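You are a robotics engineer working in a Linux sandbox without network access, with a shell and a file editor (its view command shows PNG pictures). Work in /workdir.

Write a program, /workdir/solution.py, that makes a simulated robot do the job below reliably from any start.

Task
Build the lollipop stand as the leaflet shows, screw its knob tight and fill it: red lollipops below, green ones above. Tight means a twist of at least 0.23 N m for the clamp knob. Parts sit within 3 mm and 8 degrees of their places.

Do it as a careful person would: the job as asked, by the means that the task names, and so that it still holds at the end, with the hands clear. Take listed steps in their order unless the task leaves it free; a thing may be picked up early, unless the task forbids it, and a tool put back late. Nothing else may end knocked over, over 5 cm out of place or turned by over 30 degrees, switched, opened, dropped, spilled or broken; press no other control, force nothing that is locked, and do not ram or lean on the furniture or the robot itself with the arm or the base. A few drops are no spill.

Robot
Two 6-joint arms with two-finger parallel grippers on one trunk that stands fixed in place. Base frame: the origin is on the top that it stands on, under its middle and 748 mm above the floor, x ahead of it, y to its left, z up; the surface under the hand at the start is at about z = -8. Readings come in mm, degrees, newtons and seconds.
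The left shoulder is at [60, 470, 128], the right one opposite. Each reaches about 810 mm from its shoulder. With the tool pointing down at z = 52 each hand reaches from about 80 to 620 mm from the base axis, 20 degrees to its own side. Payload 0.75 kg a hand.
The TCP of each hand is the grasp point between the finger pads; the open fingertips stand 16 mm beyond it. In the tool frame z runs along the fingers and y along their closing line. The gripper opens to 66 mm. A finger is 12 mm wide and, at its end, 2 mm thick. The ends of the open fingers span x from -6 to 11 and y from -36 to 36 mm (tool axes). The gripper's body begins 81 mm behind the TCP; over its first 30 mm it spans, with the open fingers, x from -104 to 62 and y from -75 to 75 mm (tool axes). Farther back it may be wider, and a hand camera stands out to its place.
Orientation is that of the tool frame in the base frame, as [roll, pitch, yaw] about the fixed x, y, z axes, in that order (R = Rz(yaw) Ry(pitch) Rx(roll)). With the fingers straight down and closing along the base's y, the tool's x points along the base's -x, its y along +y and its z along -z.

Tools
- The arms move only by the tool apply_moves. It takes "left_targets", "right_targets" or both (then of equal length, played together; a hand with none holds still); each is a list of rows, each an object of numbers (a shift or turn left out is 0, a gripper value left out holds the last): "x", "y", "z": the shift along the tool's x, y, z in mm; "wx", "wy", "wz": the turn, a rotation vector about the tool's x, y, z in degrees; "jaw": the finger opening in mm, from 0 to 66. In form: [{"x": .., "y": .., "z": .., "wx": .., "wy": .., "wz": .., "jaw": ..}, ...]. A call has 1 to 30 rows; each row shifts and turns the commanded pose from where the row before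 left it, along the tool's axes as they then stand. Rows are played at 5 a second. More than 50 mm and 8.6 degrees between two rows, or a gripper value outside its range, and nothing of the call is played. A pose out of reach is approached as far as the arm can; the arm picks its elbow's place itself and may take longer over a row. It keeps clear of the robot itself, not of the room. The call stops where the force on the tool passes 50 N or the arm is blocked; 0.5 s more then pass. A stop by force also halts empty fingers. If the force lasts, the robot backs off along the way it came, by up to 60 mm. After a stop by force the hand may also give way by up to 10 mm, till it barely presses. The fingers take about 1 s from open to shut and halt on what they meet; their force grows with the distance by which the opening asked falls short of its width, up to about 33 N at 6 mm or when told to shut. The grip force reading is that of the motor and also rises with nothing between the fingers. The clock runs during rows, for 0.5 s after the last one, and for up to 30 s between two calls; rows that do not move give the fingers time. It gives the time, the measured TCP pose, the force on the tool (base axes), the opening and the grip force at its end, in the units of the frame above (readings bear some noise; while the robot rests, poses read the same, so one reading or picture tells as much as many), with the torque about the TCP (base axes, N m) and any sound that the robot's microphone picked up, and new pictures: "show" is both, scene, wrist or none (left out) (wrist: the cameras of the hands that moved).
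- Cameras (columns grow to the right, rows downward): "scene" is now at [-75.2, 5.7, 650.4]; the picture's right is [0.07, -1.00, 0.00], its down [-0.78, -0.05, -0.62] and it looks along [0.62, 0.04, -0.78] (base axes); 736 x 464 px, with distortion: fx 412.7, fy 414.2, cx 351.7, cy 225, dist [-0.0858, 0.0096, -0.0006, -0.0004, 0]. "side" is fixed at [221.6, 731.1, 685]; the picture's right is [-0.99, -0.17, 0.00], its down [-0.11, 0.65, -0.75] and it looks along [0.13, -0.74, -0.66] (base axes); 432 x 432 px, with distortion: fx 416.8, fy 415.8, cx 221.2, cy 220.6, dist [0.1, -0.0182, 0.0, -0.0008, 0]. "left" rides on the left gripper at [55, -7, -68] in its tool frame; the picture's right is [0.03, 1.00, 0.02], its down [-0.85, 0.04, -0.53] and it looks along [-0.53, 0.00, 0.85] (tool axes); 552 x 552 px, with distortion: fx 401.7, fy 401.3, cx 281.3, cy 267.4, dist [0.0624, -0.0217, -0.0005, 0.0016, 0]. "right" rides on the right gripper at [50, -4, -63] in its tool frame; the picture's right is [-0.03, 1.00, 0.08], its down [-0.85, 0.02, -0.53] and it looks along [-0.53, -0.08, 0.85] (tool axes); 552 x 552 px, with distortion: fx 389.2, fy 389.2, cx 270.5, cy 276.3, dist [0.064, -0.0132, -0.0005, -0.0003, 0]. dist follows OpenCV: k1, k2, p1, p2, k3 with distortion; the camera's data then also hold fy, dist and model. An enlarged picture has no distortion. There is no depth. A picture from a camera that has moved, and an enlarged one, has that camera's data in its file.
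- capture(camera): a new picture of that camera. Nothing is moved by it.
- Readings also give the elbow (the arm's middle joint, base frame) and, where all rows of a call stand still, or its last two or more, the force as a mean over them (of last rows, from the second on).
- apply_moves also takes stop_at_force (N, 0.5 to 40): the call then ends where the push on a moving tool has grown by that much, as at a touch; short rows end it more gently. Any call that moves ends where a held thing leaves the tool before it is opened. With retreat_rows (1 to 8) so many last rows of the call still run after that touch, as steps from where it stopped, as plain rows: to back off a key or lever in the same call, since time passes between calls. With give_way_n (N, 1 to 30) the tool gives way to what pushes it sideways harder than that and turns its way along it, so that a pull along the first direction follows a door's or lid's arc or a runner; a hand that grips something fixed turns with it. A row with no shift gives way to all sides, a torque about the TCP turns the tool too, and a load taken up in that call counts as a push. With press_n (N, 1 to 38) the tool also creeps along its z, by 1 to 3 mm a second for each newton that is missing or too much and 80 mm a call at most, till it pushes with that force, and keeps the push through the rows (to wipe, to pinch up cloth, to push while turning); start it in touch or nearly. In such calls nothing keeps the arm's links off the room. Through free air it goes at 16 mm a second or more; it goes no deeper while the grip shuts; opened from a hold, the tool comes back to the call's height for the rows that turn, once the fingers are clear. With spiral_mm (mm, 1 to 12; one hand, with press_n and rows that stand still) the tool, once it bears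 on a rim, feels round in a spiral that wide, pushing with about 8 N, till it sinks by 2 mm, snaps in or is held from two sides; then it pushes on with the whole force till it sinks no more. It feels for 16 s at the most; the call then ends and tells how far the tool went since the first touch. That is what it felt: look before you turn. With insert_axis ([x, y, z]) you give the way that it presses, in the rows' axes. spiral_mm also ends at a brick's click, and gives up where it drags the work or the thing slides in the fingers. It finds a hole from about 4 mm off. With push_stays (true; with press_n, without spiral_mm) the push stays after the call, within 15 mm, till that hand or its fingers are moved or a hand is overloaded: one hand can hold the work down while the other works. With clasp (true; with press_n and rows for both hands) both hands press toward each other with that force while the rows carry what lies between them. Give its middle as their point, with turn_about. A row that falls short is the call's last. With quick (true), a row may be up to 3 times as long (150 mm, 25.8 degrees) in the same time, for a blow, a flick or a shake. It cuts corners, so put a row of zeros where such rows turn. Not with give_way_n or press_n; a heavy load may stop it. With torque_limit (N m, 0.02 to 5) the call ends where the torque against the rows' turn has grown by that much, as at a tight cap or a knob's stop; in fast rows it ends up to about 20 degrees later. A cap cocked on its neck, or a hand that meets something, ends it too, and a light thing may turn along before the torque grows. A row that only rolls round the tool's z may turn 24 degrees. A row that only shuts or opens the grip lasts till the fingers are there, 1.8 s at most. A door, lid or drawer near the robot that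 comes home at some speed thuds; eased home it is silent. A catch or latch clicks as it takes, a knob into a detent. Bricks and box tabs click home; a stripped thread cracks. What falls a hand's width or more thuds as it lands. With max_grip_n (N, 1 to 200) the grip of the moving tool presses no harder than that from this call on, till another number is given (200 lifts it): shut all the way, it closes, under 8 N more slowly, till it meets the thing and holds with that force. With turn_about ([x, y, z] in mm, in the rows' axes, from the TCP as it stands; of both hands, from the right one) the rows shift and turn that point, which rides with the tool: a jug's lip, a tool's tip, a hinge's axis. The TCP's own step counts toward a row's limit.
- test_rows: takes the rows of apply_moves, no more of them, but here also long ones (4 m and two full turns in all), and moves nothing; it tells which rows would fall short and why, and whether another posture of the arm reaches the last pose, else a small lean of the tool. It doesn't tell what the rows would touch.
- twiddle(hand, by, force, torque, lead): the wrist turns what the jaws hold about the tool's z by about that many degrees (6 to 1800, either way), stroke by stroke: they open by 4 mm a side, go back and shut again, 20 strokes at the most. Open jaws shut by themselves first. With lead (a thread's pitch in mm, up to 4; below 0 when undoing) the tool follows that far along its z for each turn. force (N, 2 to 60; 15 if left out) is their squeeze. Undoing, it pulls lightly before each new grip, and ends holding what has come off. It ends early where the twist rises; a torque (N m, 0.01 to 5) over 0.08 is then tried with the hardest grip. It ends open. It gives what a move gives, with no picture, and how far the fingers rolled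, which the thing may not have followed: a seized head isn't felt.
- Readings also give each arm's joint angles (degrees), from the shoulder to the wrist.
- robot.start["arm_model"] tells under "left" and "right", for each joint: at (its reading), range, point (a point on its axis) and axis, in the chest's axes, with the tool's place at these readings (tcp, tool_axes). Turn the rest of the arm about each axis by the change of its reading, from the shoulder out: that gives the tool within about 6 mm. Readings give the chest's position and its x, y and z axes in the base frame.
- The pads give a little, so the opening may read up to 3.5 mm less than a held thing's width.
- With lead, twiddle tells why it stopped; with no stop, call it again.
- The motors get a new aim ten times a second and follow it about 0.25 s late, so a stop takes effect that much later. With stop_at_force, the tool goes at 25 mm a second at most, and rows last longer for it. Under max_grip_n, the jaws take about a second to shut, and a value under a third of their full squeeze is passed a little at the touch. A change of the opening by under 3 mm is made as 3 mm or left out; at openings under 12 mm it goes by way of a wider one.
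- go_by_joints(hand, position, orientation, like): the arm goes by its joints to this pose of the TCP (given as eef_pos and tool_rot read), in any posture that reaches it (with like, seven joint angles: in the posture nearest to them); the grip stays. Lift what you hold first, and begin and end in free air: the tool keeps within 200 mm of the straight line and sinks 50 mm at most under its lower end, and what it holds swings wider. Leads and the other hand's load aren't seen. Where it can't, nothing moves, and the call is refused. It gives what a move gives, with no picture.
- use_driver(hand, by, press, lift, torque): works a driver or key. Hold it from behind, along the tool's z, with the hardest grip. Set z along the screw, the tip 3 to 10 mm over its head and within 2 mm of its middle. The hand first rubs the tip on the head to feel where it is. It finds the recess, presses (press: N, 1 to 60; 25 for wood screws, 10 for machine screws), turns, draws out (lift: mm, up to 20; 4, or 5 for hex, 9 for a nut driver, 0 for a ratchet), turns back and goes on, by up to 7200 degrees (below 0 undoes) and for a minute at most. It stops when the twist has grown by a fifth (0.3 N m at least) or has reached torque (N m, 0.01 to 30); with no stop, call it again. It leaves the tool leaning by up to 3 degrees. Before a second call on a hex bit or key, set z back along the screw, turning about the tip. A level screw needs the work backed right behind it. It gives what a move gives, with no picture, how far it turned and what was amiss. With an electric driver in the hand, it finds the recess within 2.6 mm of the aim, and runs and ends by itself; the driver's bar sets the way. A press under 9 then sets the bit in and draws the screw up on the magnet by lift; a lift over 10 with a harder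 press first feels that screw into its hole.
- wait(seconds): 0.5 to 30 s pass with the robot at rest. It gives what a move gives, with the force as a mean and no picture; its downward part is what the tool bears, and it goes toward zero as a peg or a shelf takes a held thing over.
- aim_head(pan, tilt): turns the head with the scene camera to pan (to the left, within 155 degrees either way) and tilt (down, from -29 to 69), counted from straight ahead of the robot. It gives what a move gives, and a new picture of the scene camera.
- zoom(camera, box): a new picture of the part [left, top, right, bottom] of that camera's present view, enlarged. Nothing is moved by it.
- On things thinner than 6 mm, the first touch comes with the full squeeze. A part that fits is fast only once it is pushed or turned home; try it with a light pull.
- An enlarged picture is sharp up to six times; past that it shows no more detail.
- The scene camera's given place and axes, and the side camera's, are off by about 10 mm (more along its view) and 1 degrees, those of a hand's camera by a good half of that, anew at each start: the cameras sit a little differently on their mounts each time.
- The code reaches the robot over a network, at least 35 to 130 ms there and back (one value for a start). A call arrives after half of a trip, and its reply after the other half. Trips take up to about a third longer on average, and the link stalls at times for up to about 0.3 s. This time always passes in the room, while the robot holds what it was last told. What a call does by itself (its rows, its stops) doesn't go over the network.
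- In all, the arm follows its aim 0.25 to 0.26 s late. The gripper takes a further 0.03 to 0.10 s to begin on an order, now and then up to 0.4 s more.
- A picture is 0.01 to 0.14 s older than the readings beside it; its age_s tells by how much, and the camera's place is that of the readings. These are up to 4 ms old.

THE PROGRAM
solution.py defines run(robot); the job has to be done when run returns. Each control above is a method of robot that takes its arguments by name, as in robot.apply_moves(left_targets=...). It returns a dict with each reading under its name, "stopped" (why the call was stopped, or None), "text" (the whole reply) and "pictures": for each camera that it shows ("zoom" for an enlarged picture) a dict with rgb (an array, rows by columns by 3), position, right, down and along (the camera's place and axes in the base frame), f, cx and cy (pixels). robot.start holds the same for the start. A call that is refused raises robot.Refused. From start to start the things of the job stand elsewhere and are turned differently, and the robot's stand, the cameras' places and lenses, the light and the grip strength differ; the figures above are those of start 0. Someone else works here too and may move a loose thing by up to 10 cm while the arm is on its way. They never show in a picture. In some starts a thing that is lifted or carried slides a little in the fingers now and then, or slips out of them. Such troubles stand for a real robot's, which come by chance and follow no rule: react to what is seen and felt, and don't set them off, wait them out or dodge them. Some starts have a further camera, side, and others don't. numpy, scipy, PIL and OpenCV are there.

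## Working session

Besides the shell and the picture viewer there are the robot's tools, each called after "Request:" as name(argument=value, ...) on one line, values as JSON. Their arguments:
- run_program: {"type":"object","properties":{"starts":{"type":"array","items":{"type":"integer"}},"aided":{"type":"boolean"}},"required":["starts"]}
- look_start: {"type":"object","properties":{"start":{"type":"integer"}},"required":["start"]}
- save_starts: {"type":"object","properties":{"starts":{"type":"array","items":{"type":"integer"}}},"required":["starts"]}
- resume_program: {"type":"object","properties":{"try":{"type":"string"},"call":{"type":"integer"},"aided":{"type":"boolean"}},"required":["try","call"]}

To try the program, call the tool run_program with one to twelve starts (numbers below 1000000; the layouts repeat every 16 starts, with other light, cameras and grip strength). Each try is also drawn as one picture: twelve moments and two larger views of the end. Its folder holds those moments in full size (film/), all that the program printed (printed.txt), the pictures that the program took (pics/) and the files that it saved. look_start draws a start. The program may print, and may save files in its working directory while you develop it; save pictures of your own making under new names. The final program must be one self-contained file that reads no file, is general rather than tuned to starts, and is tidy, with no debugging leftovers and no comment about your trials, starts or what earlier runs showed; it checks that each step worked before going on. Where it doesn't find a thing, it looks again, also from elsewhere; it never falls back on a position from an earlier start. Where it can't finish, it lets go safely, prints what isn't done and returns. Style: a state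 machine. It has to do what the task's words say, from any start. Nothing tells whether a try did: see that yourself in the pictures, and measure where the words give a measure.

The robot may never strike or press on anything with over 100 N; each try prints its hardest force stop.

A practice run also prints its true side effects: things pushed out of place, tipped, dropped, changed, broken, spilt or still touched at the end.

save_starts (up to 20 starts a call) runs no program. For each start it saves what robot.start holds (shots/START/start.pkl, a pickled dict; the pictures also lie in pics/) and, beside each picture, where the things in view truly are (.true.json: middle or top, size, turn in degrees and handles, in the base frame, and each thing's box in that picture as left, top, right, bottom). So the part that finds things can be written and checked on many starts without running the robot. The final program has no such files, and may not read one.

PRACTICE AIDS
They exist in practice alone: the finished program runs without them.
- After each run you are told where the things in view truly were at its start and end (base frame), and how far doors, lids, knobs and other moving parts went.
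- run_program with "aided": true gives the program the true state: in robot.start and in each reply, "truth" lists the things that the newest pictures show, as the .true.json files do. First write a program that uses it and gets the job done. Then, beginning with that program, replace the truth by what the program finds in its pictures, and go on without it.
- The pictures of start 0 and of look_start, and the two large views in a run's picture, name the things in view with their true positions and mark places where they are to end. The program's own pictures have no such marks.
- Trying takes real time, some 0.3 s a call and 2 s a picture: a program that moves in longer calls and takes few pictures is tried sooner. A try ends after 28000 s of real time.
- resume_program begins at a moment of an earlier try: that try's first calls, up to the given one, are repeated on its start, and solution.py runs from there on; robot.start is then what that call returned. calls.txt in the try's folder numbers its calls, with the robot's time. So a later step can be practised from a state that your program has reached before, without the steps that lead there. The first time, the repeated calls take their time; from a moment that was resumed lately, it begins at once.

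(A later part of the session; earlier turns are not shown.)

```bash
cd /workdir/dev; cat src/30_arm.py src/40_pictures.py
```

```text
# -------------------------------------------------------------------------------- arms

UPPER_ARM = np.array([59.55, 0, 300])
FOREARM, HAND = 300.0, 199.7
LOWEST = np.array([-120, -95, 20, -170, 14, -170]) * DEG
HIGHEST = np.array([120, 66, 170, 170, 122, 170]) * DEG
PARKED = np.array([0, -25, 90, 0, 100, 0]) * DEG
SAG = np.array([0, 0.145, 0.11, 0.53, 0.16, 1.0]) * DEG     # for each N m of weight
DRAG = np.array([0, 0.085, 0.062, 0.05, 0.06, 0]) * DEG     # by friction, for each N m
PLAY = 0.14 * DEG                                           # by friction, with no weight
FAST, SLOW, GENTLE = 36.0, 9.0, 3.0                         # mm a row


class Arm:
    """One arm.  Its joint angles and poses are the true ones, as far as calibration knows."""

    def __init__(self, robot, side):
        self.robot, self.side = robot, side
        self.shoulder = shift([60, 470 if side == "left" else -470, 127.9])
        self.signs = np.array([-1, 1, 1, -1, 1, -1]) if side == "left" else np.ones(6)
        self.error = np.zeros(6)        # true joint angles less those read
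        self.trim = np.zeros(6)         # what the motors have lately fallen short by
        self.command = None             # the pose the motors aim at, where that is known
        self.load = self.hold = None    # the body in the fingers, and its pose in the tool frame
        self.note(robot.start)
        self.lens = Picture(robot.start["pictures"][side])
        self.camera = inv(self.tool) @ self.lens.pose

    def note(self, reply):
        pose = shift(reply[self.side + "_eef_pos"])
        pose[:3, :3] = Rotation.from_euler("xyz", reply[self.side + "_tool_rot"], True).as_matrix()
        self.read = np.delete(reply[self.side + "_joint angles"], 2) * self.signs * DEG
        finer = self.solve(pose)
        if finer is not None and abs(finer - self.read).max() < DEG:
            self.read = finer
        self.opening = reply[self.side + "_grip_width"]
        self.reply = reply

    @property
    def joints(self):
        return self.read + self.error

    @property
    def tool(self):
        return self.tool_at(self.joints)

    def frames(self, joints):
        """The pose of the link behind each joint."""
        frames, pose = [], self.shoulder
        steps = (0, 0, UPPER_ARM, FOREARM * Z, 0, 0)
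        for step, axis, value in zip(steps, (Z, Y, Y, Z, Y, Z), joints):
            link = turn(axis * value)
            link[:3, 3] = step
            pose = pose @ link
            frames.append(pose)
        return frames

    def tool_at(self, joints):
        return self.frames(joints)[5] @ shift(HAND * Z)

    def solve(self, pose):
        pose = inv(self.shoulder) @ pose
        wrist = pose[:3, 3] - HAND * pose[:3, 2]
        upper, crook = norm(UPPER_ARM), math.atan2(UPPER_ARM[0], UPPER_ARM[2])
        cosine = (wrist @ wrist - upper ** 2 - FOREARM ** 2) / (2 * upper * FOREARM)
        if abs(cosine) > 1:
            return None
        waist, bend = math.atan2(wrist[1], wrist[0]), math.acos(cosine)
        lean = (math.atan2(math.hypot(wrist[0], wrist[1]), wrist[2])
                - math.atan2(FOREARM * math.sin(bend), upper + FOREARM * cosine))
        rest = turn(-Y * (lean + bend)) @ turn(-Z * waist) @ pose
        return np.array([waist, lean - crook, bend + crook, math.atan2(rest[1, 2], rest[0, 2]),
                         math.atan2(math.hypot(rest[0, 2], rest[1, 2]), rest[2, 2]),
                         math.atan2(rest[2, 1], -rest[2, 0])])

    def leeway(self, joints):
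        """How far the nearest joint limit is."""
        return min((joints - self.error - LOWEST).min(), (HIGHEST - joints + self.error).min())

    def reach(self, pose, leeway=0.0):
        """The joint angles for a tool pose, or None."""
        joints = self.solve(pose)
        return None if joints is None or self.leeway(joints) < leeway else joints

    def bodies(self, joints=None, opening=None):
        """The hand, its fingers and camera, the forearm and the upper arm."""
        frames = self.frames(self.joints if joints is None else joints)
        tool = frames[5] @ shift(HAND * Z)
        half = Y * (self.opening if opening is None else opening) / 2
        return [Body("left finger", tool @ shift(half)), Body("right finger", tool @ shift(-half)),
                Body("hand", tool), Body("camera", tool @ self.camera),
                Body("forearm", frames[2]), Body("upper arm", frames[1])]

    def carried(self, joints=None):
        """The load as a list of bodies."""
        tool = self.tool if joints is None else self.tool_at(joints)
        return [self.load.at(tool @ self.hold)] if self.load else []

    def weight(self, joints):
        """The torque of the arm's own weight at each joint, in N m."""
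        frames = self.frames(joints)
        masses = ((1, 0.79, (22, 0, 207)), (2, 0.32, (0, 0, 106)), (3, 0.41, (0, 0, -49)),
                  (4, 0.115, (0, 0, 47)), (5, 0.84, (-17, 0, 102)))
        torques = []
        for joint, (frame, axis) in enumerate(zip(frames, (2, 1, 1, 2, 1, 2))):
            lever = sum(mass * (put(frames[link], np.array(middle)) - frame[:3, 3])
                        for link, mass, middle in masses if link >= joint)
            torques.append(9.81e-3 * (frame[1, axis] * lever[0] - frame[0, axis] * lever[1]))
        return np.array(torques)

    def play(self, rows, **options):
        """Plays rows.  After a stop it is no longer known where the motors aim."""
        for first in range(0, len(rows), 30):
            targets = {self.side + "_targets": rows[first:first + 30]}
            self.note(self.robot.apply_moves(**targets, **options))
            if self.reply["stopped"]:
                self.command = None
                raise Setback(f"the {self.side} arm stopped: {self.reply['stopped']}")

    def anchor(self):
        """In free air: makes the motors aim at a known pose, where the arm is."""
        pose = self.tool_at(self.read)
        turns = Rotation.from_matrix(pose[:3, :3]).as_euler("xyz", True)
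        self.note(self.robot.go_by_joints(
            hand=self.side, position=pose[:3, 3].tolist(), orientation=turns.tolist(),
            like=np.insert(self.read * self.signs / DEG, 2, 0).tolist()))
        self.command, self.trim = pose, np.zeros(6)

    def follow(self, path, speed, **options):
        """Goes through the joint angles, leading each joint by its sag and its friction."""
        dense = np.vstack([np.linspace(a, b, math.ceil(abs(b - a).max() / (3 * DEG)), False)
                           for a, b in zip(path, path[1:])] + [path[-1]])
        poses = [self.tool_at(joints) for joints in dense]
        lengths = [max(norm(b[:3, 3] - a[:3, 3]), 230 * norm(b[:3, :3] - a[:3, :3]), 250 * swing)
                   for a, b, swing in zip(poses, poses[1:], abs(np.diff(dense, axis=0)).max(1))]
        lengths = np.cumsum([0] + lengths)
        count = math.ceil(lengths[-1] / speed) + 2
        strides = np.cumsum([min(k + 1, count - k, 3) for k in range(count)])
        stations = np.array([np.interp(strides / strides[-1] * lengths[-1], lengths, column)
                             for column in dense.T]).T
        ways = np.clip(np.diff(stations, axis=0, prepend=dense[:1]) / (0.01 * DEG), -1, 1)
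        known = self.command is not None
        aim = self.command if known else self.tool_at(self.aim(self.joints, 0))
        rows = []
        for joints, way in zip(stations, ways):
            goal = self.tool_at(self.aim(joints, way))
            rows += rows_between(aim, goal)
            aim = goal
        self.play(rows + [{"x": 0}], **options)
        self.command = aim if known else None

    def aim(self, joints, way):
        """What the motors must aim at for the joints to get there, each going its way."""
        weight = self.weight(joints)
        return joints - self.error + self.trim - SAG * weight + (PLAY + DRAG * abs(weight)) * way

    def line(self, start, goal, leeway=-3 * DEG):
        """Joint angles along the straight way between two tool poses, or None."""
        step = np.r_[goal[:3, 3] - start[:3, 3], turn_of(goal @ inv(start))]
        count = math.ceil(max(norm(step[:3]) / 8, norm(step[3:]) / (4 * DEG), 1))
        path = [self.reach(nudged(start, step * k / count), leeway) for k in range(count + 1)]
        if any(joints is None for joints in path) or abs(np.diff(path, axis=0)).max() > 25 * DEG:
            return None
        return path

    def slide(self, goal, speed=SLOW, **options):
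        """Goes straight to a tool pose."""
        path = self.line(self.tool, goal)
        if path is None:
            raise Setback(f"the {self.side} arm cannot go straight there")
        self.follow(path, speed, **options)
        return path[-1]

    def settle(self, goal, speed=SLOW):
        """Goes straight to a tool pose in free air, and learns what it falls short by."""
        wanted = self.slide(goal, speed)
        self.trim = np.clip(self.trim + 0.7 * (wanted - self.joints), -1.5 * DEG, 1.5 * DEG)

    def arrive(self, goal, back, tolerance):
        """Comes to a tool pose from the way back, and again till it meets it."""
        self.settle(shift(10 * back) @ goal)
        for again in (True, True, True, False):
            self.settle(goal, GENTLE)
            miss = self.tool[:3, 3] - goal[:3, 3]
            trace("  arrive", miss, turn_of(self.tool @ inv(goal)) / DEG)  # DEV
            if norm(miss - 0.5 * (miss @ back) * back) < tolerance or not again:
                return
            self.slide(shift(8 * back) @ goal)

    def grip(self, opening, **options):
        self.play([{"jaw": float(np.clip(opening, 0, 66))}], **options)


def rows_between(start, goal):
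    """The fewest rows that lead from one commanded pose to the next."""
    step = np.r_[goal[:3, 3] - start[:3, 3], turn_of(goal @ inv(start))]
    count = math.ceil(max(norm(step[:3]) / 48, norm(step[3:]) / (8.4 * DEG), 1))
    poses = [nudged(start, step * k / count) for k in range(count + 1)]
    moves = [inv(a) @ b for a, b in zip(poses, poses[1:])]
    return [dict(zip(("x", "y", "z", "wx", "wy", "wz"),
                     np.r_[move[:3, 3], turn_of(move) / DEG].tolist())) for move in moves]


# ---------------------------------------------------------------------------- pictures

# hue and its tolerance in degrees, least and most saturation
COLOURS = {"red": (-2, 22, 0.5, 1), "green": (120, 45, 0.42, 1), "blue": (215, 30, 0.45, 1),
           "yellow": (48, 15, 0.6, 1), "wood": (31, 18, 0.2, 0.7), "white": (0, 180, 0, 0.35),
           "metal": (0, 180, 0, 0.6)}


def is_colour(rgb, colour):
    """Which pixels of an image have the colour."""
    hue, tolerance, least, most = COLOURS[colour]
    hsv = cv2.cvtColor(rgb.astype(np.float32) + 3, cv2.COLOR_RGB2HSV)
    return ((abs((hsv[..., 0] - hue + 180) % 360 - 180) <= tolerance)
            & (hsv[..., 1] >= least) & (hsv[..., 1] <= most))


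class Picture:
    """An image with its camera's lens and pose."""

    def __init__(self, data, pose=None, screens=(), arm=None):
        self.rgb = cv2.GaussianBlur(np.ascontiguousarray(data["rgb"]), (0, 0), 0.7)
        self.size = np.array(self.rgb.shape[1::-1])
        self.focal = np.array([data["f"], data.get("fy", data["f"])])
        self.centre = np.array([data["cx"], data["cy"]]) - 0.5
        self.bend = np.array(data.get("dist", np.zeros(5)), float)
        self.screens = Crowd(screens)   # the robot's bodies as they stood in the view
        if pose is None:
            pose = shift(data["position"])
            axes = np.array([data["right"], data["down"], data["along"]]).T
            pose[:3, :3] = Rotation.from_matrix(axes).as_matrix()
        self.pose, self.arm = pose, arm

    @property
    def eye(self):
        return self.pose[:3, 3]

    def distorted(self, flat):
        x, y = flat[..., :1], flat[..., 1:]
        k1, k2, p1, p2, k3 = self.bend
        r = np.minimum(x * x + y * y, 3)
        return (flat * (1 + r * (k1 + r * (k2 + r * k3)) + 2 * (p1 * y + p2 * x))
                + r * np.array([p2, p1]))

    def pixels(self, points, pose=None):
        local = put(inv(self.pose if pose is None else pose), points)
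        flat = np.clip(local[..., :2] / np.maximum(local[..., 2:], 1e-3), -4, 4)
        return self.distorted(flat) * self.focal + self.centre

    def bearings(self, pixels):
        """Unit vectors through the pixels, in the camera's axes."""
        bent = (np.asarray(pixels, float) - self.centre) / self.focal
        flat = bent.copy()
        for _ in range(12):
            flat += bent - self.distorted(flat)
        return unit(np.concatenate([flat, np.ones_like(flat[..., :1])], -1))

    def on_level(self, bearings, height):
        """Where the bearings meet the level plane at that height."""
        rays = bearings @ self.pose[:3, :3].T
        return self.eye + rays * (height - self.eye[2]) / np.minimum(rays[..., 2:], -1e-3)

    def covers(self, points, border=2, pose=None):
        pixels = self.pixels(points, pose)
        return ((pixels >= border) & (pixels <= self.size - 1 - border)).all(-1)

    def shows(self, points, around):
        """Which of the points are in the picture, hidden neither by the robot nor by the crowd."""
        return (self.covers(points) & ~self.screens.hides(self.eye, points, 2)
                & ~around.hides(self.eye, points))

    def colours(self, points):
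        """The colours that show at a two-dimensional array of points."""
        return cv2.remap(self.rgb, self.pixels(points).astype(np.float32), None, cv2.INTER_LINEAR,
                         borderMode=cv2.BORDER_REPLICATE).astype(np.float32)


def find_heads(picture, colour, height, tolerance=0.25):
    """Bearings of the round patches that are as large as a lollipop's head at that height."""
    mask = is_colour(picture.rgb, colour).astype(np.uint8)
    found = []
    for contour in cv2.findContours(mask, cv2.RETR_EXTERNAL, cv2.CHAIN_APPROX_NONE)[0]:
        pixels = contour[:, 0]
        rim = picture.bearings(pixels[((pixels > 0) & (pixels < picture.size - 1)).all(1)])
        while len(rim) >= 14:
            circle = best_circle(picture, rim, height, tolerance)
            if circle is None:
                break
            middle, on_it = circle
            inside = picture.pixels(unit(rim[on_it] * 3 + middle), np.eye(4)).round().astype(int)
            inside = np.clip(inside, 0, picture.size - 1)
            if mask[inside[:, 1], inside[:, 0]].mean() > 0.7:
                found.append(middle)
            rim = rim[~on_it]
    return found


def best_circle(picture, rim, height, tolerance):
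    """The middle of the head-sized circle that most of the rim's bearings lie on, and which do."""
    pixel = rim[:, 2].mean() ** 1.5 / picture.focal[0]
    wanted = HEAD / norm(picture.on_level(unit(rim.mean(0)), height) - picture.eye)
    stride = min(len(rim) / 3, 1.6 * wanted / pixel)
    picks = RANDOM.uniform(0, len(rim), 150) + stride * RANDOM.uniform(0.6, 1.2, (3, 150)).cumsum(0)
    a, b, c = rim[picks.astype(int) % len(rim)]
    middles = unit(np.cross(b - a, c - a))
    middles *= np.sign(middles[:, 2:])
    radii = angle(middles, a)
    slack = max(0.7 * pixel, 0.06 * wanted)
    votes = abs(np.arccos(np.clip(middles @ rim.T, -1, 1)) - radii[:, None]) < slack
    votes[abs((radii + pixel / 2) / wanted - 1) > tolerance] = False
    on_it = votes[votes.sum(1).argmax()]
    for _ in range(3):
        if on_it.sum() < 12:
            return None
        middle = unit(np.linalg.lstsq(rim[on_it], np.ones(on_it.sum()), rcond=None)[0])
        radius = angle(rim[on_it], middle).mean()
        on_it = abs(angle(rim, middle) - radius) < 1.4 * slack
    fits = abs((radius + pixel / 2) / wanted - 1) < tolerance
    return (middle, on_it) if fits and on_it.sum() * pixel > 2.7 * radius else None
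```

```bash
cd /workdir/dev; cat src/45_fit.py src/50_rig.py src/60_calibration.py
```

```text
# -------------------------------------------------------------- fitting bodies to pictures

Edges = namedtuple("Edges", "points normals offsets worth pixel")


def edges_near(body, picture, reach, around):
    """For each visible point of the body's outline, the picture's best edges within reach."""
    solids = [solid for solid in body.solids if solid.colour]
    outlines = [solid.outline(body.inward(picture.eye)) for solid in solids]
    points, normals, outer = (np.concatenate(column) for column in zip(*outlines))
    colours = np.repeat([solid.colour for solid in solids], [len(part[0]) for part in outlines])
    points, normals = body.outward(points), normals @ body.pose[:3, :3].T
    keep = picture.shows(points, around) & ~Crowd([body]).hides(picture.eye, points)
    if keep.sum() < 10:
        return None
    points, normals, outer, colours = points[keep], normals[keep], outer[keep], colours[keep]
    pixel = max(norm(points.mean(0) - picture.eye) / picture.focal[0], 0.25)
    count = math.ceil(2 * reach / pixel) + 5
    offsets = np.arange(-count, count + 1) * pixel / 2
    rgb = picture.colours(points[:, None] + offsets[:, None] * normals[:, None])
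    change = np.log(rgb[:, 4:] + 15) - np.log(rgb[:, :-4] + 15)
    strength = norm(change, axis=2)
    peaks = (strength[:, 3:-3] > strength[:, 2:-4]) & (strength[:, 3:-3] >= strength[:, 4:-2])
    worth = peaks * (1 - np.exp(-(strength[:, 3:-3] / 0.16) ** 1.5))
    for colour in set(colours):
        rows = colours == colour
        if colour in ("hole", "black"):
            fitting = (change[rows, 3:-3].sum(2) > 0) | ~outer[rows, None]
        else:
            fitting = is_colour(rgb[rows, :-10], colour)
        worth[rows] *= np.where(fitting, 1, 0.2)
    best = np.argsort(-worth, axis=1)[:, :5]
    return Edges(points, normals, offsets[best + 5], np.take_along_axis(worth, best, 1),
                 np.full(len(points), pixel))


def fit(body, pictures, around, slide, swing, grow=0.0):
    """The body moved to where its outline lies on the pictures' edges, and the share that does.

    slide and swing are the expected errors along and about the base's axes, in mm and degrees;
    grow is that of the scale.  The crowd around may hide parts of the body."""
    spread = np.r_[slide * np.ones(3), swing * np.ones(3) * DEG, grow]
    size = max(norm(solid.corners, axis=1).max() for solid in body.solids) * body.scale
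    gone, share = np.zeros(7), 0.0
    for part in (1, 0.25):
        reach = min(2.2 * part * (spread[:3].max() + spread[3:].max() * size) + 1, 60)
        found = [edges_near(body, picture, reach, around) for picture in pictures]
        if not any(found):
            return body, 0.0
        points, normals, offsets, worth, pixel = map(np.concatenate, zip(*filter(None, found)))
        levers = points - body.place
        slopes = np.c_[normals, np.cross(levers, normals), (levers * normals).sum(1)]
        sharp = (0.45 + 0.6 * pixel)[:, None]

        def support(steps, blur):
            misses = offsets - (steps @ slopes.T)[..., None]
            return worth / (1 + (misses / (sharp + blur * reach / 6)) ** 2) ** 2

        def score(steps, blur):
            unlikely = (((steps + gone) / (spread + 1e-9)) ** 2).sum(-1)
            return support(steps, blur).max(-1).mean(-1) - 0.002 * unlikely

        step = best_step(score, spread, 6, 150) if part == 1 else np.zeros(7)
        for _ in range(6):
            weights = support(step, 0) / sharp ** 2 / 4
            scaled = slopes * spread
            stiffness = scaled.T @ (scaled * weights.sum(1, keepdims=True)) + np.eye(7)
            pull = scaled.T @ (weights * offsets).sum(1) - gone / (spread + 1e-9)
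            step = spread * np.linalg.solve(stiffness, pull)
        share = support(step, 0).max(-1).mean()
        gone = gone + step
        body = body.at(nudged(body.pose, step), 1 + step[6])
    return body, share


def best_fit(bodies, *arguments):
    return max((fit(body, *arguments) for body in bodies), key=lambda result: result[1])


def centred(pictures, body, around, slide, swing=0):
    """Those pictures that show the body, each with its camera shifted to see it just there."""
    kept = []
    for picture in pictures:
        found, share = fit(body, [picture], around, slide, swing)
        trace("  centred", found.place - body.place, share) if VERBOSE else 0  # DEV
        if share > 0.33:
            kept.append(copy.copy(picture))
            kept[-1].pose = shift(body.place - found.place) @ picture.pose
    return kept


def stick_support(lollipop, picture, ways, around):
    """For each way from the head, how much the picture looks like a wrapper and a stick there."""
    stations = np.r_[16, 19, np.linspace(25, STICK - 2, 10), STICK + 4] * lollipop.scale
    points = lollipop.place + ways[:, None] * stations[:, None]
    across = unit(np.cross(ways, lollipop.place - picture.eye))[:, None]
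    middle, left, right = (picture.colours(points + side * across) for side in (0, -3.6, 3.6))
    contrast = np.log((middle + 15) / (left + 15)) * np.log((middle + 15) / (right + 15))
    support = np.tanh(np.sqrt(np.maximum(contrast.sum(2), 0)) / 0.2) * is_colour(middle, "white")
    support[:, :2] = is_colour(middle[:, :2], lollipop.kind)
    head = Crowd([Body(lollipop.kind + " head", lollipop.pose, lollipop.scale)])
    points = points.reshape(-1, 3)
    seen = picture.shows(points, around) & ~head.hides(picture.eye, 2 * points - picture.eye, 1)
    return ((support - 0.3) * seen.reshape(support.shape)) @ np.r_[1.5, 1.5, [1] * 10, -1]


def fit_lollipop(guesses, pictures, around, slide, ways):
    """A lollipop's pose from guesses at its head and the ways in which its stick may point."""
    kind, scale = guesses[0].kind, guesses[0].scale
    heads = [Body(kind + " head", guess.pose, scale) for guess in guesses]
    lollipop = Body(kind, best_fit(heads, pictures, around, slide, 0)[0].pose, scale)
    ways = ways(lollipop.place)
    support = sum(stick_support(lollipop, picture, ways, around) for picture in pictures)
    trials = []
    for _ in range(3):
        way = ways[support.argmax()]
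        trials.append(lollipop.at(pointing(lollipop.place, -way)))
        support[angle(ways, way) < 8 * DEG] = -math.inf
    lollipop, share = best_fit(trials, pictures, around, np.minimum(slide, 0.7), 2)
    return lollipop.at(pointing(lollipop.place, lollipop.axis)), share


@functools.cache
def all_ways(count=6000):
    """Unit vectors spread evenly over the sphere."""
    heights, turns = np.linspace(-1, 1, count), np.arange(count) * math.pi * (3 - math.sqrt(5))
    return np.c_[np.sqrt(1 - heights ** 2)[:, None] * np.c_[np.cos(turns), np.sin(turns)], heights]


# ------------------------------------------------------------------- the robot as a whole

BERTH = 10.0    # kept free, beyond the margins, on the way through the air


class Rig:
    """Both arms and the cameras, and the bodies that the arms must keep clear of."""

    def __init__(self, robot):
        self.robot = robot
        self.arms = [Arm(robot, "left"), Arm(robot, "right")]
        self.table = Body("table", shift(-6 * Z))
        self.room = [self.table, Body("room", np.eye(4))]
        self.room += [Body("mount", arm.shoulder) for arm in self.arms]
        self.things = []
        self.head = Picture(robot.aim_head(pan=0, tilt=60)["pictures"]["scene"])

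    @property
    def level(self):
        """The height of the table's top."""
        return self.table.place[2]

    def other(self, arm):
        return self.arms[arm is self.arms[0]]

    def obstacles(self, arm, more=()):
        other = self.other(arm)
        return Crowd([*self.room, *self.things, *other.bodies(), *other.carried(), *more])

    def clearance(self, arm, joints, obstacles, enough=BERTH):
        """The free room round the arm and its load, toward the room and its own upper arm."""
        *moving, forearm, upper_arm = arm.bodies(joints)
        hand = Crowd(moving + arm.carried(joints))
        enough = hand.gap(Crowd([upper_arm]), hand.gap(obstacles, enough))
        return Crowd([forearm]).gap(obstacles, enough)

    def route(self, arm, goal):
        """Joint angles that lead the arm to the goal clear of everything, or None."""
        obstacles, start = self.obstacles(arm), arm.joints
        ends = [(end, self.clearance(arm, end, obstacles) - 1) for end in (start, goal)]
        if ends[1][1] < -2:
            return None

        def free(a, b):
            stations = np.linspace(a, b, math.ceil(norm(b - a) / (2 * DEG)) + 2)
            for joints in RANDOM.permutation(stations):
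                wanted = min(BERTH, *(room + 0.4 * norm(joints - end) / DEG for end, room in ends))
                if self.clearance(arm, joints, obstacles) < wanted:
                    return False
            return True

        def raised(joints, noise):
            """Joint angles with the hand higher and drawn in toward the shoulder."""
            via = joints + RANDOM.normal(size=6) * noise
            via[1:3] += RANDOM.uniform(0.1, 1) * (PARKED - joints)[1:3] * RANDOM.uniform(0.5, 1, 2)
            via[1] -= RANDOM.uniform(0, 15) * DEG
            return np.clip(via, LOWEST + arm.error, HIGHEST + arm.error)

        if free(start, goal):
            return [start, goal]
        for noise in np.linspace(0, 30 * DEG, 80):
            first, second = raised(start, noise), raised(goal, noise)
            if free(start, first) and free(second, goal):
                if free(first, goal):
                    return [start, first, goal]
                if free(start, second):
                    return [start, second, goal]
                if free(first, second):
                    return [start, first, second, goal]
        return None

    def travel(self, arm, goal):
        if abs(goal - arm.joints).max() < 0.7 * DEG:
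            return
        if arm.command is None:
            arm.anchor()
        path = self.route(arm, goal)
        if path is None:
            raise Setback(f"no free way for the {arm.side} arm")
        arm.trim = np.zeros(6)
        for leg in zip(path, path[1:]):
            arm.follow(leg, FAST)

    def withdraw(self, arm):
        """Draws a hand out into free air: a load straight up, empty fingers backward."""
        way, obstacles = Z if arm.load else -arm.tool[:3, 2], self.obstacles(arm)
        goal, widest = None, self.clearance(arm, arm.joints, obstacles)
        for length in range(10, 170, 10):
            pose = shift(length * way) @ arm.tool
            joints = arm.reach(pose, -2 * DEG)
            if joints is None or widest >= BERTH:
                break
            room = self.clearance(arm, joints, obstacles)
            if room > widest:
                goal, widest = pose, room
            elif room < min(widest - 1, 1):
                break
        if goal is not None:
            arm.slide(goal)

    def park(self):
        for arm in sorted(self.arms, key=lambda arm: -arm.tool[2, 3]):
            self.travel(arm, PARKED)

    def developed(self, data, arm):
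        """A picture just taken by a hand's camera or, with no arm, by the head's."""
        screens = arm.bodies()[:2] if arm else []
        screens += [body for other in self.arms if other is not arm for body in other.bodies()]
        return Picture(data, arm.tool @ arm.camera if arm else self.head.pose, screens, arm)

    def picture(self, arm=None):
        name = arm.side if arm else "scene"
        return self.developed(self.robot.capture(camera=name)["pictures"][name], arm)

    def close_up(self, place, radius, arm=None):
        """A new, enlarged picture of a ball round the place."""
        lens = arm.lens if arm else self.head
        ways = unit(np.array(list(itertools.product((-1, 0, 1), repeat=3))))
        pixels = lens.pixels(place + radius * ways, arm.tool @ arm.camera if arm else None)
        low = np.clip(pixels.min(0), 0, lens.size - 40).astype(int)
        high = np.clip(pixels.max(0) + 1, low + 40, lens.size).astype(int)
        reply = self.robot.zoom(camera=arm.side if arm else "scene", box=low.tolist() + high.tolist())
        return self.developed(reply["pictures"]["zoom"], arm)

    def viewpoint(self, arm, points, ranges, slopes, eyes=(), more=(), count=25):
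        """Free joint angles from which the arm's camera sees the points well, with a rating.

        The view should cross those from the other eyes, and keep clear of more bodies."""
        obstacles = self.obstacles(arm, more)
        things = [thing for thing in self.things if thing.kind != "headroom"]
        screens = Crowd([*things, *self.other(arm).bodies(), *more])
        middle, options = points.mean(0), []
        for _ in range(60 * count):
            slope, heading = RANDOM.uniform(*slopes) * DEG, RANDOM.uniform(0, 2 * math.pi)
            sight = put(turn(Z * heading) @ turn(Y * slope), X)
            eye = middle - RANDOM.uniform(*ranges) * sight
            camera = pointing(eye, sight) @ turn(Z * RANDOM.uniform(0, 2 * math.pi))
            camera = camera @ turn(-X * RANDOM.uniform(0, 18) * DEG)
            joints = arm.reach(camera @ inv(arm.camera), 3 * DEG)
            if joints is None or self.clearance(arm, joints, obstacles, 2 * BERTH) < 2 * BERTH:
                continue
            seen = arm.lens.covers(points, 25, camera) & ~screens.hides(eye, points)
            seen &= ~Crowd(arm.bodies(joints)[:2]).hides(eye, points, 2)
            effort = 0.04 * abs(joints - arm.joints).max()
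            crossing = min([0.8] + [norm(np.cross(sight, unit(middle - other))) for other in eyes])
            options.append((seen.mean() - (0.8 - crossing) - effort, joints))
            if len(options) == count:
                break
        return max(options, key=lambda option: option[0], default=(-math.inf, None))


# ------------------------------------------------------------------------- calibration

Sighting = namedtuple("Sighting", "shot colour bearing")


class Calibration:
    """Finds the errors of the joints and of the cameras' places, and the table's height.

    The lollipops' heads are the landmarks.  The unknowns are, for each arm, its joints' errors,
    its camera's pose and its shoulder's pose (2 x 18), then the head camera's pose (6), the
    landmarks' common height (1), and each landmark's place (3)."""

    def __init__(self, rig):
        self.rig, self.colours, self.marks = rig, [], []
        self.shots, self.sightings, self.album = [(None, None)], [], []

    def find_marks(self):
        rig, height = self.rig, self.rig.level + HEAD
        picture = rig.picture()
        for colour in ("red", "green"):
            for rough in find_heads(picture, colour, height, 0.3):
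                place = picture.on_level(rough, height)
                near = [bearing for bearing in find_heads(rig.close_up(place, 60), colour, height)
                        if angle(bearing, rough) < 0.5 * DEG]
                if near and all(norm(place - mark) > HEAD for mark in self.marks):
                    self.sightings.append(Sighting(0, colour, near[0]))
                    self.colours.append(colour)
                    self.marks.append(picture.on_level(near[0], height))
        if len(self.marks) < 3:
            raise Setback("too few lollipops in sight to calibrate on")

    def tour(self, arm, count=14):
        """Takes pictures of the landmarks from well above the table."""
        marks, stops = np.array(self.marks), []
        for mark in itertools.islice(itertools.cycle(marks), 6 * count):
            group = marks[np.argsort(norm(marks - mark, axis=1))[:3]]
            rating, joints = self.rig.viewpoint(arm, group, (280, 460), (35, 88), count=3)
            if rating > 0.4 and len(stops) < count:
                stops.append(joints)
            if len(stops) == count:
                break
        while stops:
            nearest = np.argmin([abs(joints - arm.joints).max() for joints in stops])
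            self.rig.travel(arm, stops.pop(nearest))
            picture = self.rig.picture(arm)
            self.album.append(picture)
            self.sightings += [Sighting(len(self.shots), colour, bearing)
                               for colour in ("red", "green")
                               for bearing in find_heads(picture, colour, marks[0, 2], 0.3)]
            self.shots.append((arm, arm.read))
        self.rig.travel(arm, PARKED)

    def misses(self, unknowns):
        """For each sighting and each landmark, the angle between them along the picture's axes."""
        cameras = [nudged(self.rig.head.pose, unknowns[36:42])]
        for arm, read in self.shots[1:]:
            joints, camera, shoulder = unknowns[:36].reshape(2, 3, 6)[self.rig.arms.index(arm)]
            cameras.append(nudged(arm.shoulder, shoulder) @ inv(arm.shoulder)
                           @ arm.tool_at(read + joints) @ nudged(arm.camera, camera))
        marks = self.marks + unknowns[43:].reshape(-1, 3) + unknowns[42] * Z
        bearings = np.array([unit(put(inv(camera), marks)) for camera in cameras])
        shots, _, seen = map(np.array, zip(*self.sightings))
        return (bearings[shots] - seen[:, None])[..., :2]

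    def slopes(self, unknowns, spread):
        misses = self.misses(unknowns)
        return misses, np.stack([(self.misses(unknowns + step) - misses) * 1000
                                 for step in np.diag(spread / 1000)], -1)

    def solve(self):
        of_arm = np.repeat([3 * DEG, 3 * DEG, 5, 0.5 * DEG, 4, 0.3 * DEG], 3)
        spread = np.r_[of_arm, of_arm, [10] * 3, [DEG] * 3, 6, [20, 20, 4] * len(self.marks)]
        unlike = np.array([[seen.colour != colour for colour in self.colours]
                           for seen in self.sightings])
        owners = [np.array([self.shots[seen.shot][0] is arm for seen in self.sightings])
                  for arm in self.rig.arms]
        misses, slopes = self.slopes(0 * spread, spread)
        best, fewest = None, math.inf
        for _ in range(4):
            unknowns = 0 * spread
            for own, joints in zip(owners, (slice(0, 6), slice(18, 24))):
                unknowns[joints] = spread[joints] * rough_errors(
                    misses[own], slopes[own][..., joints], unlike[own])
            unknowns, errors = self.refine(unknowns, spread.copy(), unlike)
            strays = max((errors[own] > 0.3 * DEG).mean() if own.sum() > 15 else 1
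                         for own in owners)
            if strays < fewest:
                best, fewest = unknowns, strays
            trace("calibration", len(self.marks), [o.sum() for o in owners], strays, np.median(errors) / DEG)  # DEV
            if strays < 0.25:
                break
        if fewest > 0.5:
            raise Setback("the hands' pictures do not agree with the head's")
        for arm, (joints, camera, shoulder) in zip(self.rig.arms, best[:36].reshape(2, 3, 6)):
            arm.error = joints
            arm.camera, arm.shoulder = nudged(arm.camera, camera), nudged(arm.shoulder, shoulder)
            trace(arm.side, joints / DEG, camera[:3], camera[3:] / DEG, shoulder[:3])  # DEV
        self.rig.head.pose = nudged(self.rig.head.pose, best[36:42])
        self.rig.table.pose = shift((self.rig.level + best[42]) * Z)
        trace("head", best[36:39], best[39:42] / DEG, "level", self.rig.level, best[45::3])  # DEV

    def refine(self, unknowns, spread, unlike):
        """Gauss-Newton with each sighting tied to its nearest landmark, ever more strictly."""
        every = np.arange(len(self.sightings))
        trust = np.array([3 if seen.shot == 0 else 1 for seen in self.sightings])
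        for number, tolerance in enumerate(np.r_[np.geomspace(2, 0.15, 9), [0.12] * 4] * DEG):
            if number == 9:
                # Heads at the commonest height lie on the table, the others on something.
                heights = unknowns[45::3] + unknowns[42]
                crowding = np.exp(-(heights[:, None] - heights) ** 2 / 8).sum(1) - heights / 100
                unknowns[42] = heights[crowding.argmax()]
                unknowns[45::3] = heights - unknowns[42]
                spread[45::3] = np.where(abs(unknowns[45::3]) < 3, 0.4, 15)
            misses, slopes = self.slopes(unknowns, spread)
            nearest = (norm(misses, axis=2) + unlike).argmin(1)
            misses, slopes = misses[every, nearest], slopes[every, nearest]
            errors = norm(misses, axis=1)
            weights = trust / (1 + (errors / (2 * tolerance)) ** 2) / (0.6 * tolerance)
            system = (slopes * weights[:, None, None]).reshape(-1, len(spread))
            pull = system.T @ (misses * weights[:, None]).ravel() + unknowns / spread
            stiffness = system.T @ system + np.eye(len(spread))
            unknowns = unknowns - spread * np.linalg.solve(stiffness, pull)
        return unknowns, errors


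def rough_errors(misses, slopes, unlike):
    """The joint errors, in units of their spread, that bring most sightings near a landmark."""
    def score(steps, blur):
        errors = norm(misses[..., None] + slopes @ steps.T, axis=2) + unlike[..., None]
        return np.exp(-(errors.min(1) / ((2 + 2 * blur) * DEG)) ** 2).sum(0)
    return best_step(score, np.ones(6), count=600)
```

```bash
cd /workdir/dev; cat src/70_survey.py
```

```text
# ---------------------------------------------------------------- what lies on the table

LOLLIPOPS = ("red", "green")

# How a thing shows from above: the colour, half length and radius of its patch, and the height
# on its axis of the patch's middle.  Then the share of its outline that must fit, and the ways
# it can rest: how far it is tipped, and which headings to try, in degrees.
Look = namedtuple("Look", "kind colour length radius middle enough rests")
LOOKS = [
    Look("large tier", "yellow", 0, 75, 4, 0.35, {0: range(0, 90, 10), 180: [0, 30, 60]}),
    Look("foot", "red", 0, 61, 9, 0.3, {0: [0, 30, 60]}),
    Look("small tier", "blue", 0, 45, 5, 0.35, {0: range(0, 90, 15), 180: [0, 30, 60]}),
    Look("holder", "wood", 82, 22, 7, 0.3, {0: [0], 90: [0, 180]}),
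    Look("sleeve", "dark", 0, 7.5, SLEEVE, 0.5, {0: [0]}),
    Look("knob", "dark", 0, 17, 13, 0.48, {0: [0], 180: [0], 90: range(0, 360, 30)}),
    Look("sleeve", "odd", 7, 14, SLEEVE / 2, 0.5, {90: range(60, 121, 20)}),
]
CELL = 2.5
GRID = np.stack(np.meshgrid(np.arange(-60, 740, CELL), np.arange(-640, 640, CELL), [0]), -1)[:, :, 0]


def colour_map(picture, colour, height, known):
    """Where the colour shows on a level plane, leaving out what the known bodies cover."""
    rgb = picture.colours(GRID + height * Z) + 5
    covered = np.zeros(picture.size[::-1], np.uint8)
    for corners in known.corners + picture.screens.corners:
        if put(inv(picture.pose), corners)[:, 2].min() > 5:
            outline = cv2.convexHull(picture.pixels(corners).round().astype(np.int32))
            cv2.fillConvexPoly(covered, outline, 1)
    covered = cv2.remap(covered, picture.pixels(GRID + height * Z).astype(np.float32), None,
                        cv2.INTER_NEAREST, borderValue=1)
    free = cv2.dilate(covered, np.ones((3, 3))) == 0
    if colour in ("red", "yellow", "blue"):
        return is_colour(rgb, colour) & free
    plain = is_colour(rgb, "metal") & free
    if not plain.any():
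        return plain
    balanced = 128 * rgb / np.median(rgb[plain], axis=0)
    if colour == "wood":
        return is_colour(balanced, "wood") & free
    smooth = np.where(plain[..., None], np.minimum(balanced, 255), 128).astype(np.uint8)
    contrast = np.log(balanced / (cv2.medianBlur(smooth, 27) + 1))
    if colour == "dark":
        return np.clip(-contrast.mean(2) / 0.7, -0.3, 1) * plain
    return np.minimum(norm(contrast, axis=2) / 0.3, 1) * plain


def patches(shown, look, count):
    """The poses on the grid at which the map looks most like the thing's patch."""
    half = math.ceil((look.length + 1.6 * look.radius) / CELL)
    x, y = np.meshgrid(*[np.arange(-half, half + 1) * CELL] * 2)
    headings = np.arange(0, 180, 6 if look.length else 180) * DEG
    matches = []
    for heading in headings:
        c, s = math.cos(heading), math.sin(heading)
        out = np.hypot(np.maximum(abs(c * x + s * y) - look.length, 0), c * y - s * x) / look.radius
        inside, ring = out < 1, (out > 1.15) & (out < 1.6)
        kernel = inside / inside.sum() - ring / ring.sum()
        matches.append(cv2.filter2D(shown.astype(np.float32), -1, kernel))
    best, which = np.max(matches, 0), np.argmax(matches, 0)
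    for _ in range(count):
        cell = np.unravel_index(best.argmax(), best.shape)
        if best[cell] < 0.15:
            return
        trace("patch", look.colour, GRID[cell], best[cell]) if VERBOSE else 0  # DEV
        yield shift(GRID[cell]) @ turn(Z * headings[which[cell]])
        best[norm(GRID - GRID[cell], axis=2) < look.length + 1.5 * look.radius] = 0


def resting(body, level):
    """The body lowered or raised till it rests on the table."""
    return body.at(shift(Z * (level - Crowd([body]).low[:, 2].min())) @ body.pose)


def guesses_at(look, patch, picture, level, scale):
    """The ways in which a thing could rest so as to make that patch in the picture."""
    bearing = picture.bearings(picture.pixels(patch[:3, 3] + (level + look.middle) * Z))
    for tip, headings in look.rests.items():
        for heading in headings:
            pose = patch @ turn(Z * heading * DEG) @ turn(X * tip * DEG)
            body = resting(Body(look.kind, pose, scale), level)
            middle = body.outward(look.middle * Z)
            yield body.at(shift(picture.on_level(bearing, middle[2]) - middle) @ body.pose)


def extent(body):
    """The middle and the radius of a ball round the body."""
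    corners = np.vstack(Crowd([body]).corners)
    middle = (corners.min(0) + corners.max(0)) / 2
    return middle, norm(corners - middle, axis=1).max()


def landmarks(body, count=16):
    """A few points on the upper side of the body, to be kept in view."""
    eye = body.place + 900 * Z + X
    points = np.vstack([solid.outline(body.inward(eye))[0] for solid in body.solids])
    return body.outward(points[np.linspace(0, len(points) - 1, count).astype(int)]) + 2 * Z


class Survey:
    """Keeps rig.things true to what the cameras see.  Those in stand are built in."""

    def __init__(self, rig):
        self.rig, self.stand, self.scale = rig, [], None
        self.before = None      # the head's picture at the last survey
        self.phantoms = []      # finds that a closer look did not bear out

    def loose(self, *kinds):
        return [thing for thing in self.rig.things if thing.kind in kinds and thing not in self.stand]

    def built(self, kind):
        return [thing for thing in self.stand if thing.kind == kind]

    def around(self, *but):
        return Crowd([thing for thing in self.rig.things if thing not in but])

    def burdens(self, thing):
        """The lollipops that lie or lean on the thing."""
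        rising = Crowd([thing.at(shift(6 * Z) @ thing.pose)], 40 * Z)
        return [other for other in self.loose(*LOLLIPOPS)
                if other is not thing and rising.gap(Crowd([other]), 1) < 0.01]

    def beneath(self, tier):
        """The things that the tier would cover once it is on the foot."""
        cover = Crowd([tier.at(self.stand[0].pose)], POST * Z)
        return [other for other in self.loose(*STACK, *LOLLIPOPS)
                if other is not tier and cover.gap(Crowd([other]), 15) < 15]

    def forget(self, thing):
        for group in (self.rig.things, self.stand):
            if thing in group:
                group.remove(thing)

    def find_leaflet(self, album):
        """Finds the leaflet's card in the head's picture, then each of its ends in the hands'."""
        picture, nothing = self.rig.picture(), Crowd([])
        poses = [shift([x, y, self.rig.level]) @ turn(Z * heading * DEG) for x in range(440, 700, 40)
                 for y in range(-300, 301, 60) for heading in (-15, 0, 15)]
        fits = sorted((fit(Body("leaflet", pose), [picture], nothing, (15, 20, 0), 5 * Z, 0.03)
                       for pose in poses), key=lambda result: -result[1])
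        pictures = [picture]
        for end in (-210, 210):
            edge = fits[0][0].outward([(0.36 * z, end, z) for z in (0, 30, 60, 90, 120)])
            pictures += sorted(album, key=lambda seen: -seen.shows(edge, nothing).sum())[:3]
        card, _ = best_fit([card for card, _ in fits[:8]], pictures, nothing, (5, 8, 0), Z, 0.02)
        for end in (-1, 1, -1):
            cards = [Body("leaflet", card.pose @ shift(Y * end * more / 2), card.scale + more / 420)
                     for more in range(-56, 57, 8)]
            card, share = best_fit(cards, pictures, nothing, (1, 1.5, 0), 0.3 * Z, 0.005)
        trace("leaflet", card.place, card.scale, share)  # DEV
        card.scale *= 1.04
        self.rig.things.append(card)

    def find(self, look, picture, level):
        """The best fit of a thing that rests at that level, or None."""
        rig, around = self.rig, self.around()
        known = Crowd(rig.things + rig.room[1:])
        shown = colour_map(picture, look.colour, level + look.middle, known)
        grow, best = 0 if self.scale else 0.05, (None, look.enough)
        for patch in patches(shown, look, 4):
            if self.is_phantom(look.kind, patch[:3, 3]):
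                continue
            middle = patch[:3, 3] + (level + look.middle) * Z
            close = [rig.close_up(middle, look.length + look.radius + 45, picture.arm)]
            guesses = guesses_at(look, patch, picture, level, self.scale or 1)
            body, _ = best_fit(guesses, close, around, (4, 4, 0), 5 * Z, grow)
            result = fit(body, close, around, (1, 1, 0.5), 2 * Z, grow / 5)
            trace("find", look.kind, result[0].place, result[0].axis, result[0].scale, result[1])  # DEV
            best = max(best, result, key=lambda result: result[1])
            if best[1] > look.enough + 0.12:
                break
        return best[0]

    def add_parts(self, picture, looks):
        for look in looks:
            known = sum(thing.kind == look.kind for thing in self.rig.things)
            for _ in range(known, 2 if look.kind == "holder" else 1):
                if body := self.find(look, picture, self.rig.level):
                    self.scale = body.scale
                    self.rig.things.append(body)

    def add_lollipops(self, picture):
        rig = self.rig
        height = rig.level + HEAD * self.scale
        for colour in LOLLIPOPS:
            for bearing in find_heads(picture, colour, height + 10, 0.3):
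                heads = [thing.place for thing in rig.things if thing.kind == colour]
                if any(norm(np.cross(put(inv(picture.pose), head), bearing)) < HEAD for head in heads):
                    continue
                places = picture.on_level(bearing, height + np.arange(0, 50, 4)[:, None])
                places = places[~self.around().hides(picture.eye, places + 6 * Z)]
                if not len(places) or self.is_phantom(colour, places[0]):
                    continue
                guess = Body(colour, shift(places[0]), self.scale)
                body, share = fit_lollipop([guess], [rig.close_up(guess.place, 80, picture.arm)],
                                           self.around(), (2, 2, 0.5), self.stick_ways)
                trace("find", colour, body.place, body.axis, share)  # DEV
                if share > 0.33:
                    rig.things.append(body)

    def stick_ways(self, head):
        """The ways in which a stick can point from the head without going into the table."""
        ways = all_ways()
        return ways[head[2] + ways[:, 2] * STICK * self.scale > self.rig.level - 1]

    def add_all(self, picture):
        """Adds what the picture shows and is not yet known, the plainest things first."""
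        self.add_parts(picture, [look for look in LOOKS if look.colour in COLOURS])
        if self.scale:
            self.add_lollipops(picture)
            self.add_parts(picture, [look for look in LOOKS if look.colour not in COLOURS])

    def update(self):
        """With the arms parked: drops the things that have moved, and finds what is missing."""
        picture = self.rig.picture()
        for thing in self.loose(*(look.kind for look in LOOKS), *LOLLIPOPS):
            if self.before and has_moved(thing, self.before, picture):
                self.forget(thing)
        self.before = picture
        if self.stand:
            self.follow_stand(picture)
        self.add_all(picture)

    def follow_stand(self, picture):
        """Finds the stand again, wherever it has been pushed or turned."""
        rig, foot = self.rig, self.stand[0]
        if self.fit_stand([rig.close_up(foot.outward(70 * Z), 120)], [foot.pose]):
            return
        marker = (self.built("large tier") or [foot])[0]
        look = next(look for look in LOOKS if look.kind == marker.kind)
        shown = colour_map(picture, look.colour, marker.place[2] + look.middle, Crowd([]))
        for patch in patches(shown, look, 2):
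            pose = shift(rig.level * Z) @ patch
            poses = [pose @ turn(Z * heading * DEG) for heading in range(0, 360, 15)]
            if self.fit_stand([rig.close_up(put(pose, 70 * Z), 140)], poses, 8):
                return
        raise Setback("the stand is not to be seen upright")

    def frame(self, *hidden_by):
        """The foot and the tiers on it as one body, and the crowd of all that may hide it."""
        parts = [part for part in self.stand if part.kind in ("foot", *SOCKETS)]
        return joined(parts), Crowd([*hidden_by, *(set(self.rig.things) - set(parts))])

    def fit_stand(self, pictures, poses, slide=3, hidden_by=()):
        """Moves the stand's model to its best fit near those poses, if there is a good one."""
        frame, around = self.frame(*hidden_by)
        found, share = best_fit([frame.at(pose) for pose in poses], pictures, around,
                                (slide, slide, 0), 3 * Z)
        trace("stand", found.place - frame.place, turn_of(found.pose @ inv(frame.pose))[2] / DEG, share)  # DEV
        if share < 0.35:
            return False
        for part in self.stand:
            part.pose = found.pose @ inv(frame.pose) @ part.pose
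        for colour, kind in BEARERS.items():
            for tier in self.built(kind):
                found, _ = fit(tier, pictures, self.around(tier), 0, 3 * Z)
                for part in (*self.built(colour), tier):
                    part.pose = found.pose @ inv(tier.pose) @ part.pose
        return True

    def on_stand(self, pictures, thing):
        """The pictures centred on the stand, whose heading they then correct."""
        pictures = centred(pictures, *self.frame(thing), 2, 2 * Z)
        if not self.fit_stand(pictures, [self.stand[0].pose], 0.2, [thing]):
            raise Setback("the stand is no longer where it was")
        return pictures

    def views(self, arm, points, pictures, ball, slopes, more=()):
        """The pictures, with more from the arm's camera till two views cross at the points."""
        around, middle = self.around(), points.mean(0)
        for _ in range(2):
            eyes = [seen.eye for seen in pictures if seen.shows(points, around).mean() > 0.55]
            if any(math.sin(angle(a - middle, b - middle)) > 0.6
                   for a, b in itertools.combinations(eyes, 2)):
                break
            rating, joints = self.rig.viewpoint(arm, points, (170, 300), slopes, eyes, more)
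            trace("view", arm.side, len(eyes), rating)  # DEV
            if rating < 0.5:
                _, joints = self.rig.viewpoint(arm, points, (170, 480), (10, 85), eyes, more, 60)
            if joints is None:
                raise Setback(f"the {arm.side} hand finds no place to look from")
            self.rig.travel(arm, joints)
            pictures = pictures + [self.rig.close_up(*ball, arm)]
        return pictures

    def refit(self, thing, pictures):
        """The thing fitted anew, and the share that fits.  A stick may have swung far."""
        around = self.around(thing)
        near = fit(thing, pictures, around, 2.5, 2.5)
        if thing.kind in LOLLIPOPS:
            ways = all_ways()[angle(all_ways(), -thing.axis) < 60 * DEG]
            far = fit_lollipop([thing], pictures, around, 3, lambda head: ways)
        else:
            far = fit(thing, pictures, around, 5, 8)
        return far if far[1] > near[1] + 0.04 else near

    def inspect(self, thing):
        """Looks at a loose thing from two sides.  Tells whether it is what it seemed to be."""
        rig, around = self.rig, self.around(thing)
        arm = min(rig.arms, key=lambda arm: norm(arm.shoulder[:3, 3] - thing.place))
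        rig.travel(rig.other(arm), PARKED)
        middle, radius = extent(thing)
        ball = middle, radius + 35
        pictures = self.views(arm, landmarks(thing), [rig.close_up(*ball)], ball, (35, 85))
        if thing.kind in LOLLIPOPS:
            sight = unit(pictures[0].eye - thing.place)
            heights = rig.level + HEAD * self.scale + np.arange(0, 50, 6) - thing.place[2]
            guesses = [thing.at(shift(sight * height / sight[2]) @ thing.pose)
                       for height in (0, *heights)]
            found, _ = fit_lollipop(guesses, pictures, around, 2, self.stick_ways)
        else:
            found, _ = fit(thing, pictures, around, (2, 2, 0), 3 * Z)
        pictures = centred(pictures, found, around, 1)
        headings = range(0, 90, 10) if thing.kind == "foot" else [0]
        guesses = [found.at(found.pose @ turn(Z * heading * DEG)) for heading in headings]
        found, share = best_fit(guesses, pictures, around, (0.3, 0.3, 0),
                                1 if thing.kind in LOLLIPOPS else 3 * Z)
        trace("inspect", thing.kind, found.place, found.place - thing.place, found.axis, angle(found.axis, thing.axis) / DEG, turn_of(found.pose)[2] / DEG, share)  # DEV
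        show("inspect", pictures, [found])  # DEV
        if share < 0.35 or not any(picture.arm for picture in pictures):
            self.forget(thing)
            self.phantoms.append(thing)
            return False
        thing.pose = found.pose
        return True

    def is_phantom(self, kind, place):
        return any(kind == other.kind and norm((place - other.place)[:2]) < 15 for other in self.phantoms)


def has_moved(thing, before, now):
    """Whether two pictures from one place differ along the thing's outline."""
    points = thing.outward(np.vstack([solid.outline(thing.inward(now.eye))[0] for solid in thing.solids]))
    change = np.log((now.colours(points[None]) + 15) / (before.colours(points[None]) + 15))
    lighting = np.median(np.log((now.rgb[::8, ::8] + 15.0) / (before.rgb[::8, ::8] + 15.0)), axis=(0, 1))
    return (norm(change - lighting, axis=2) > 0.3).mean() > 0.1
```

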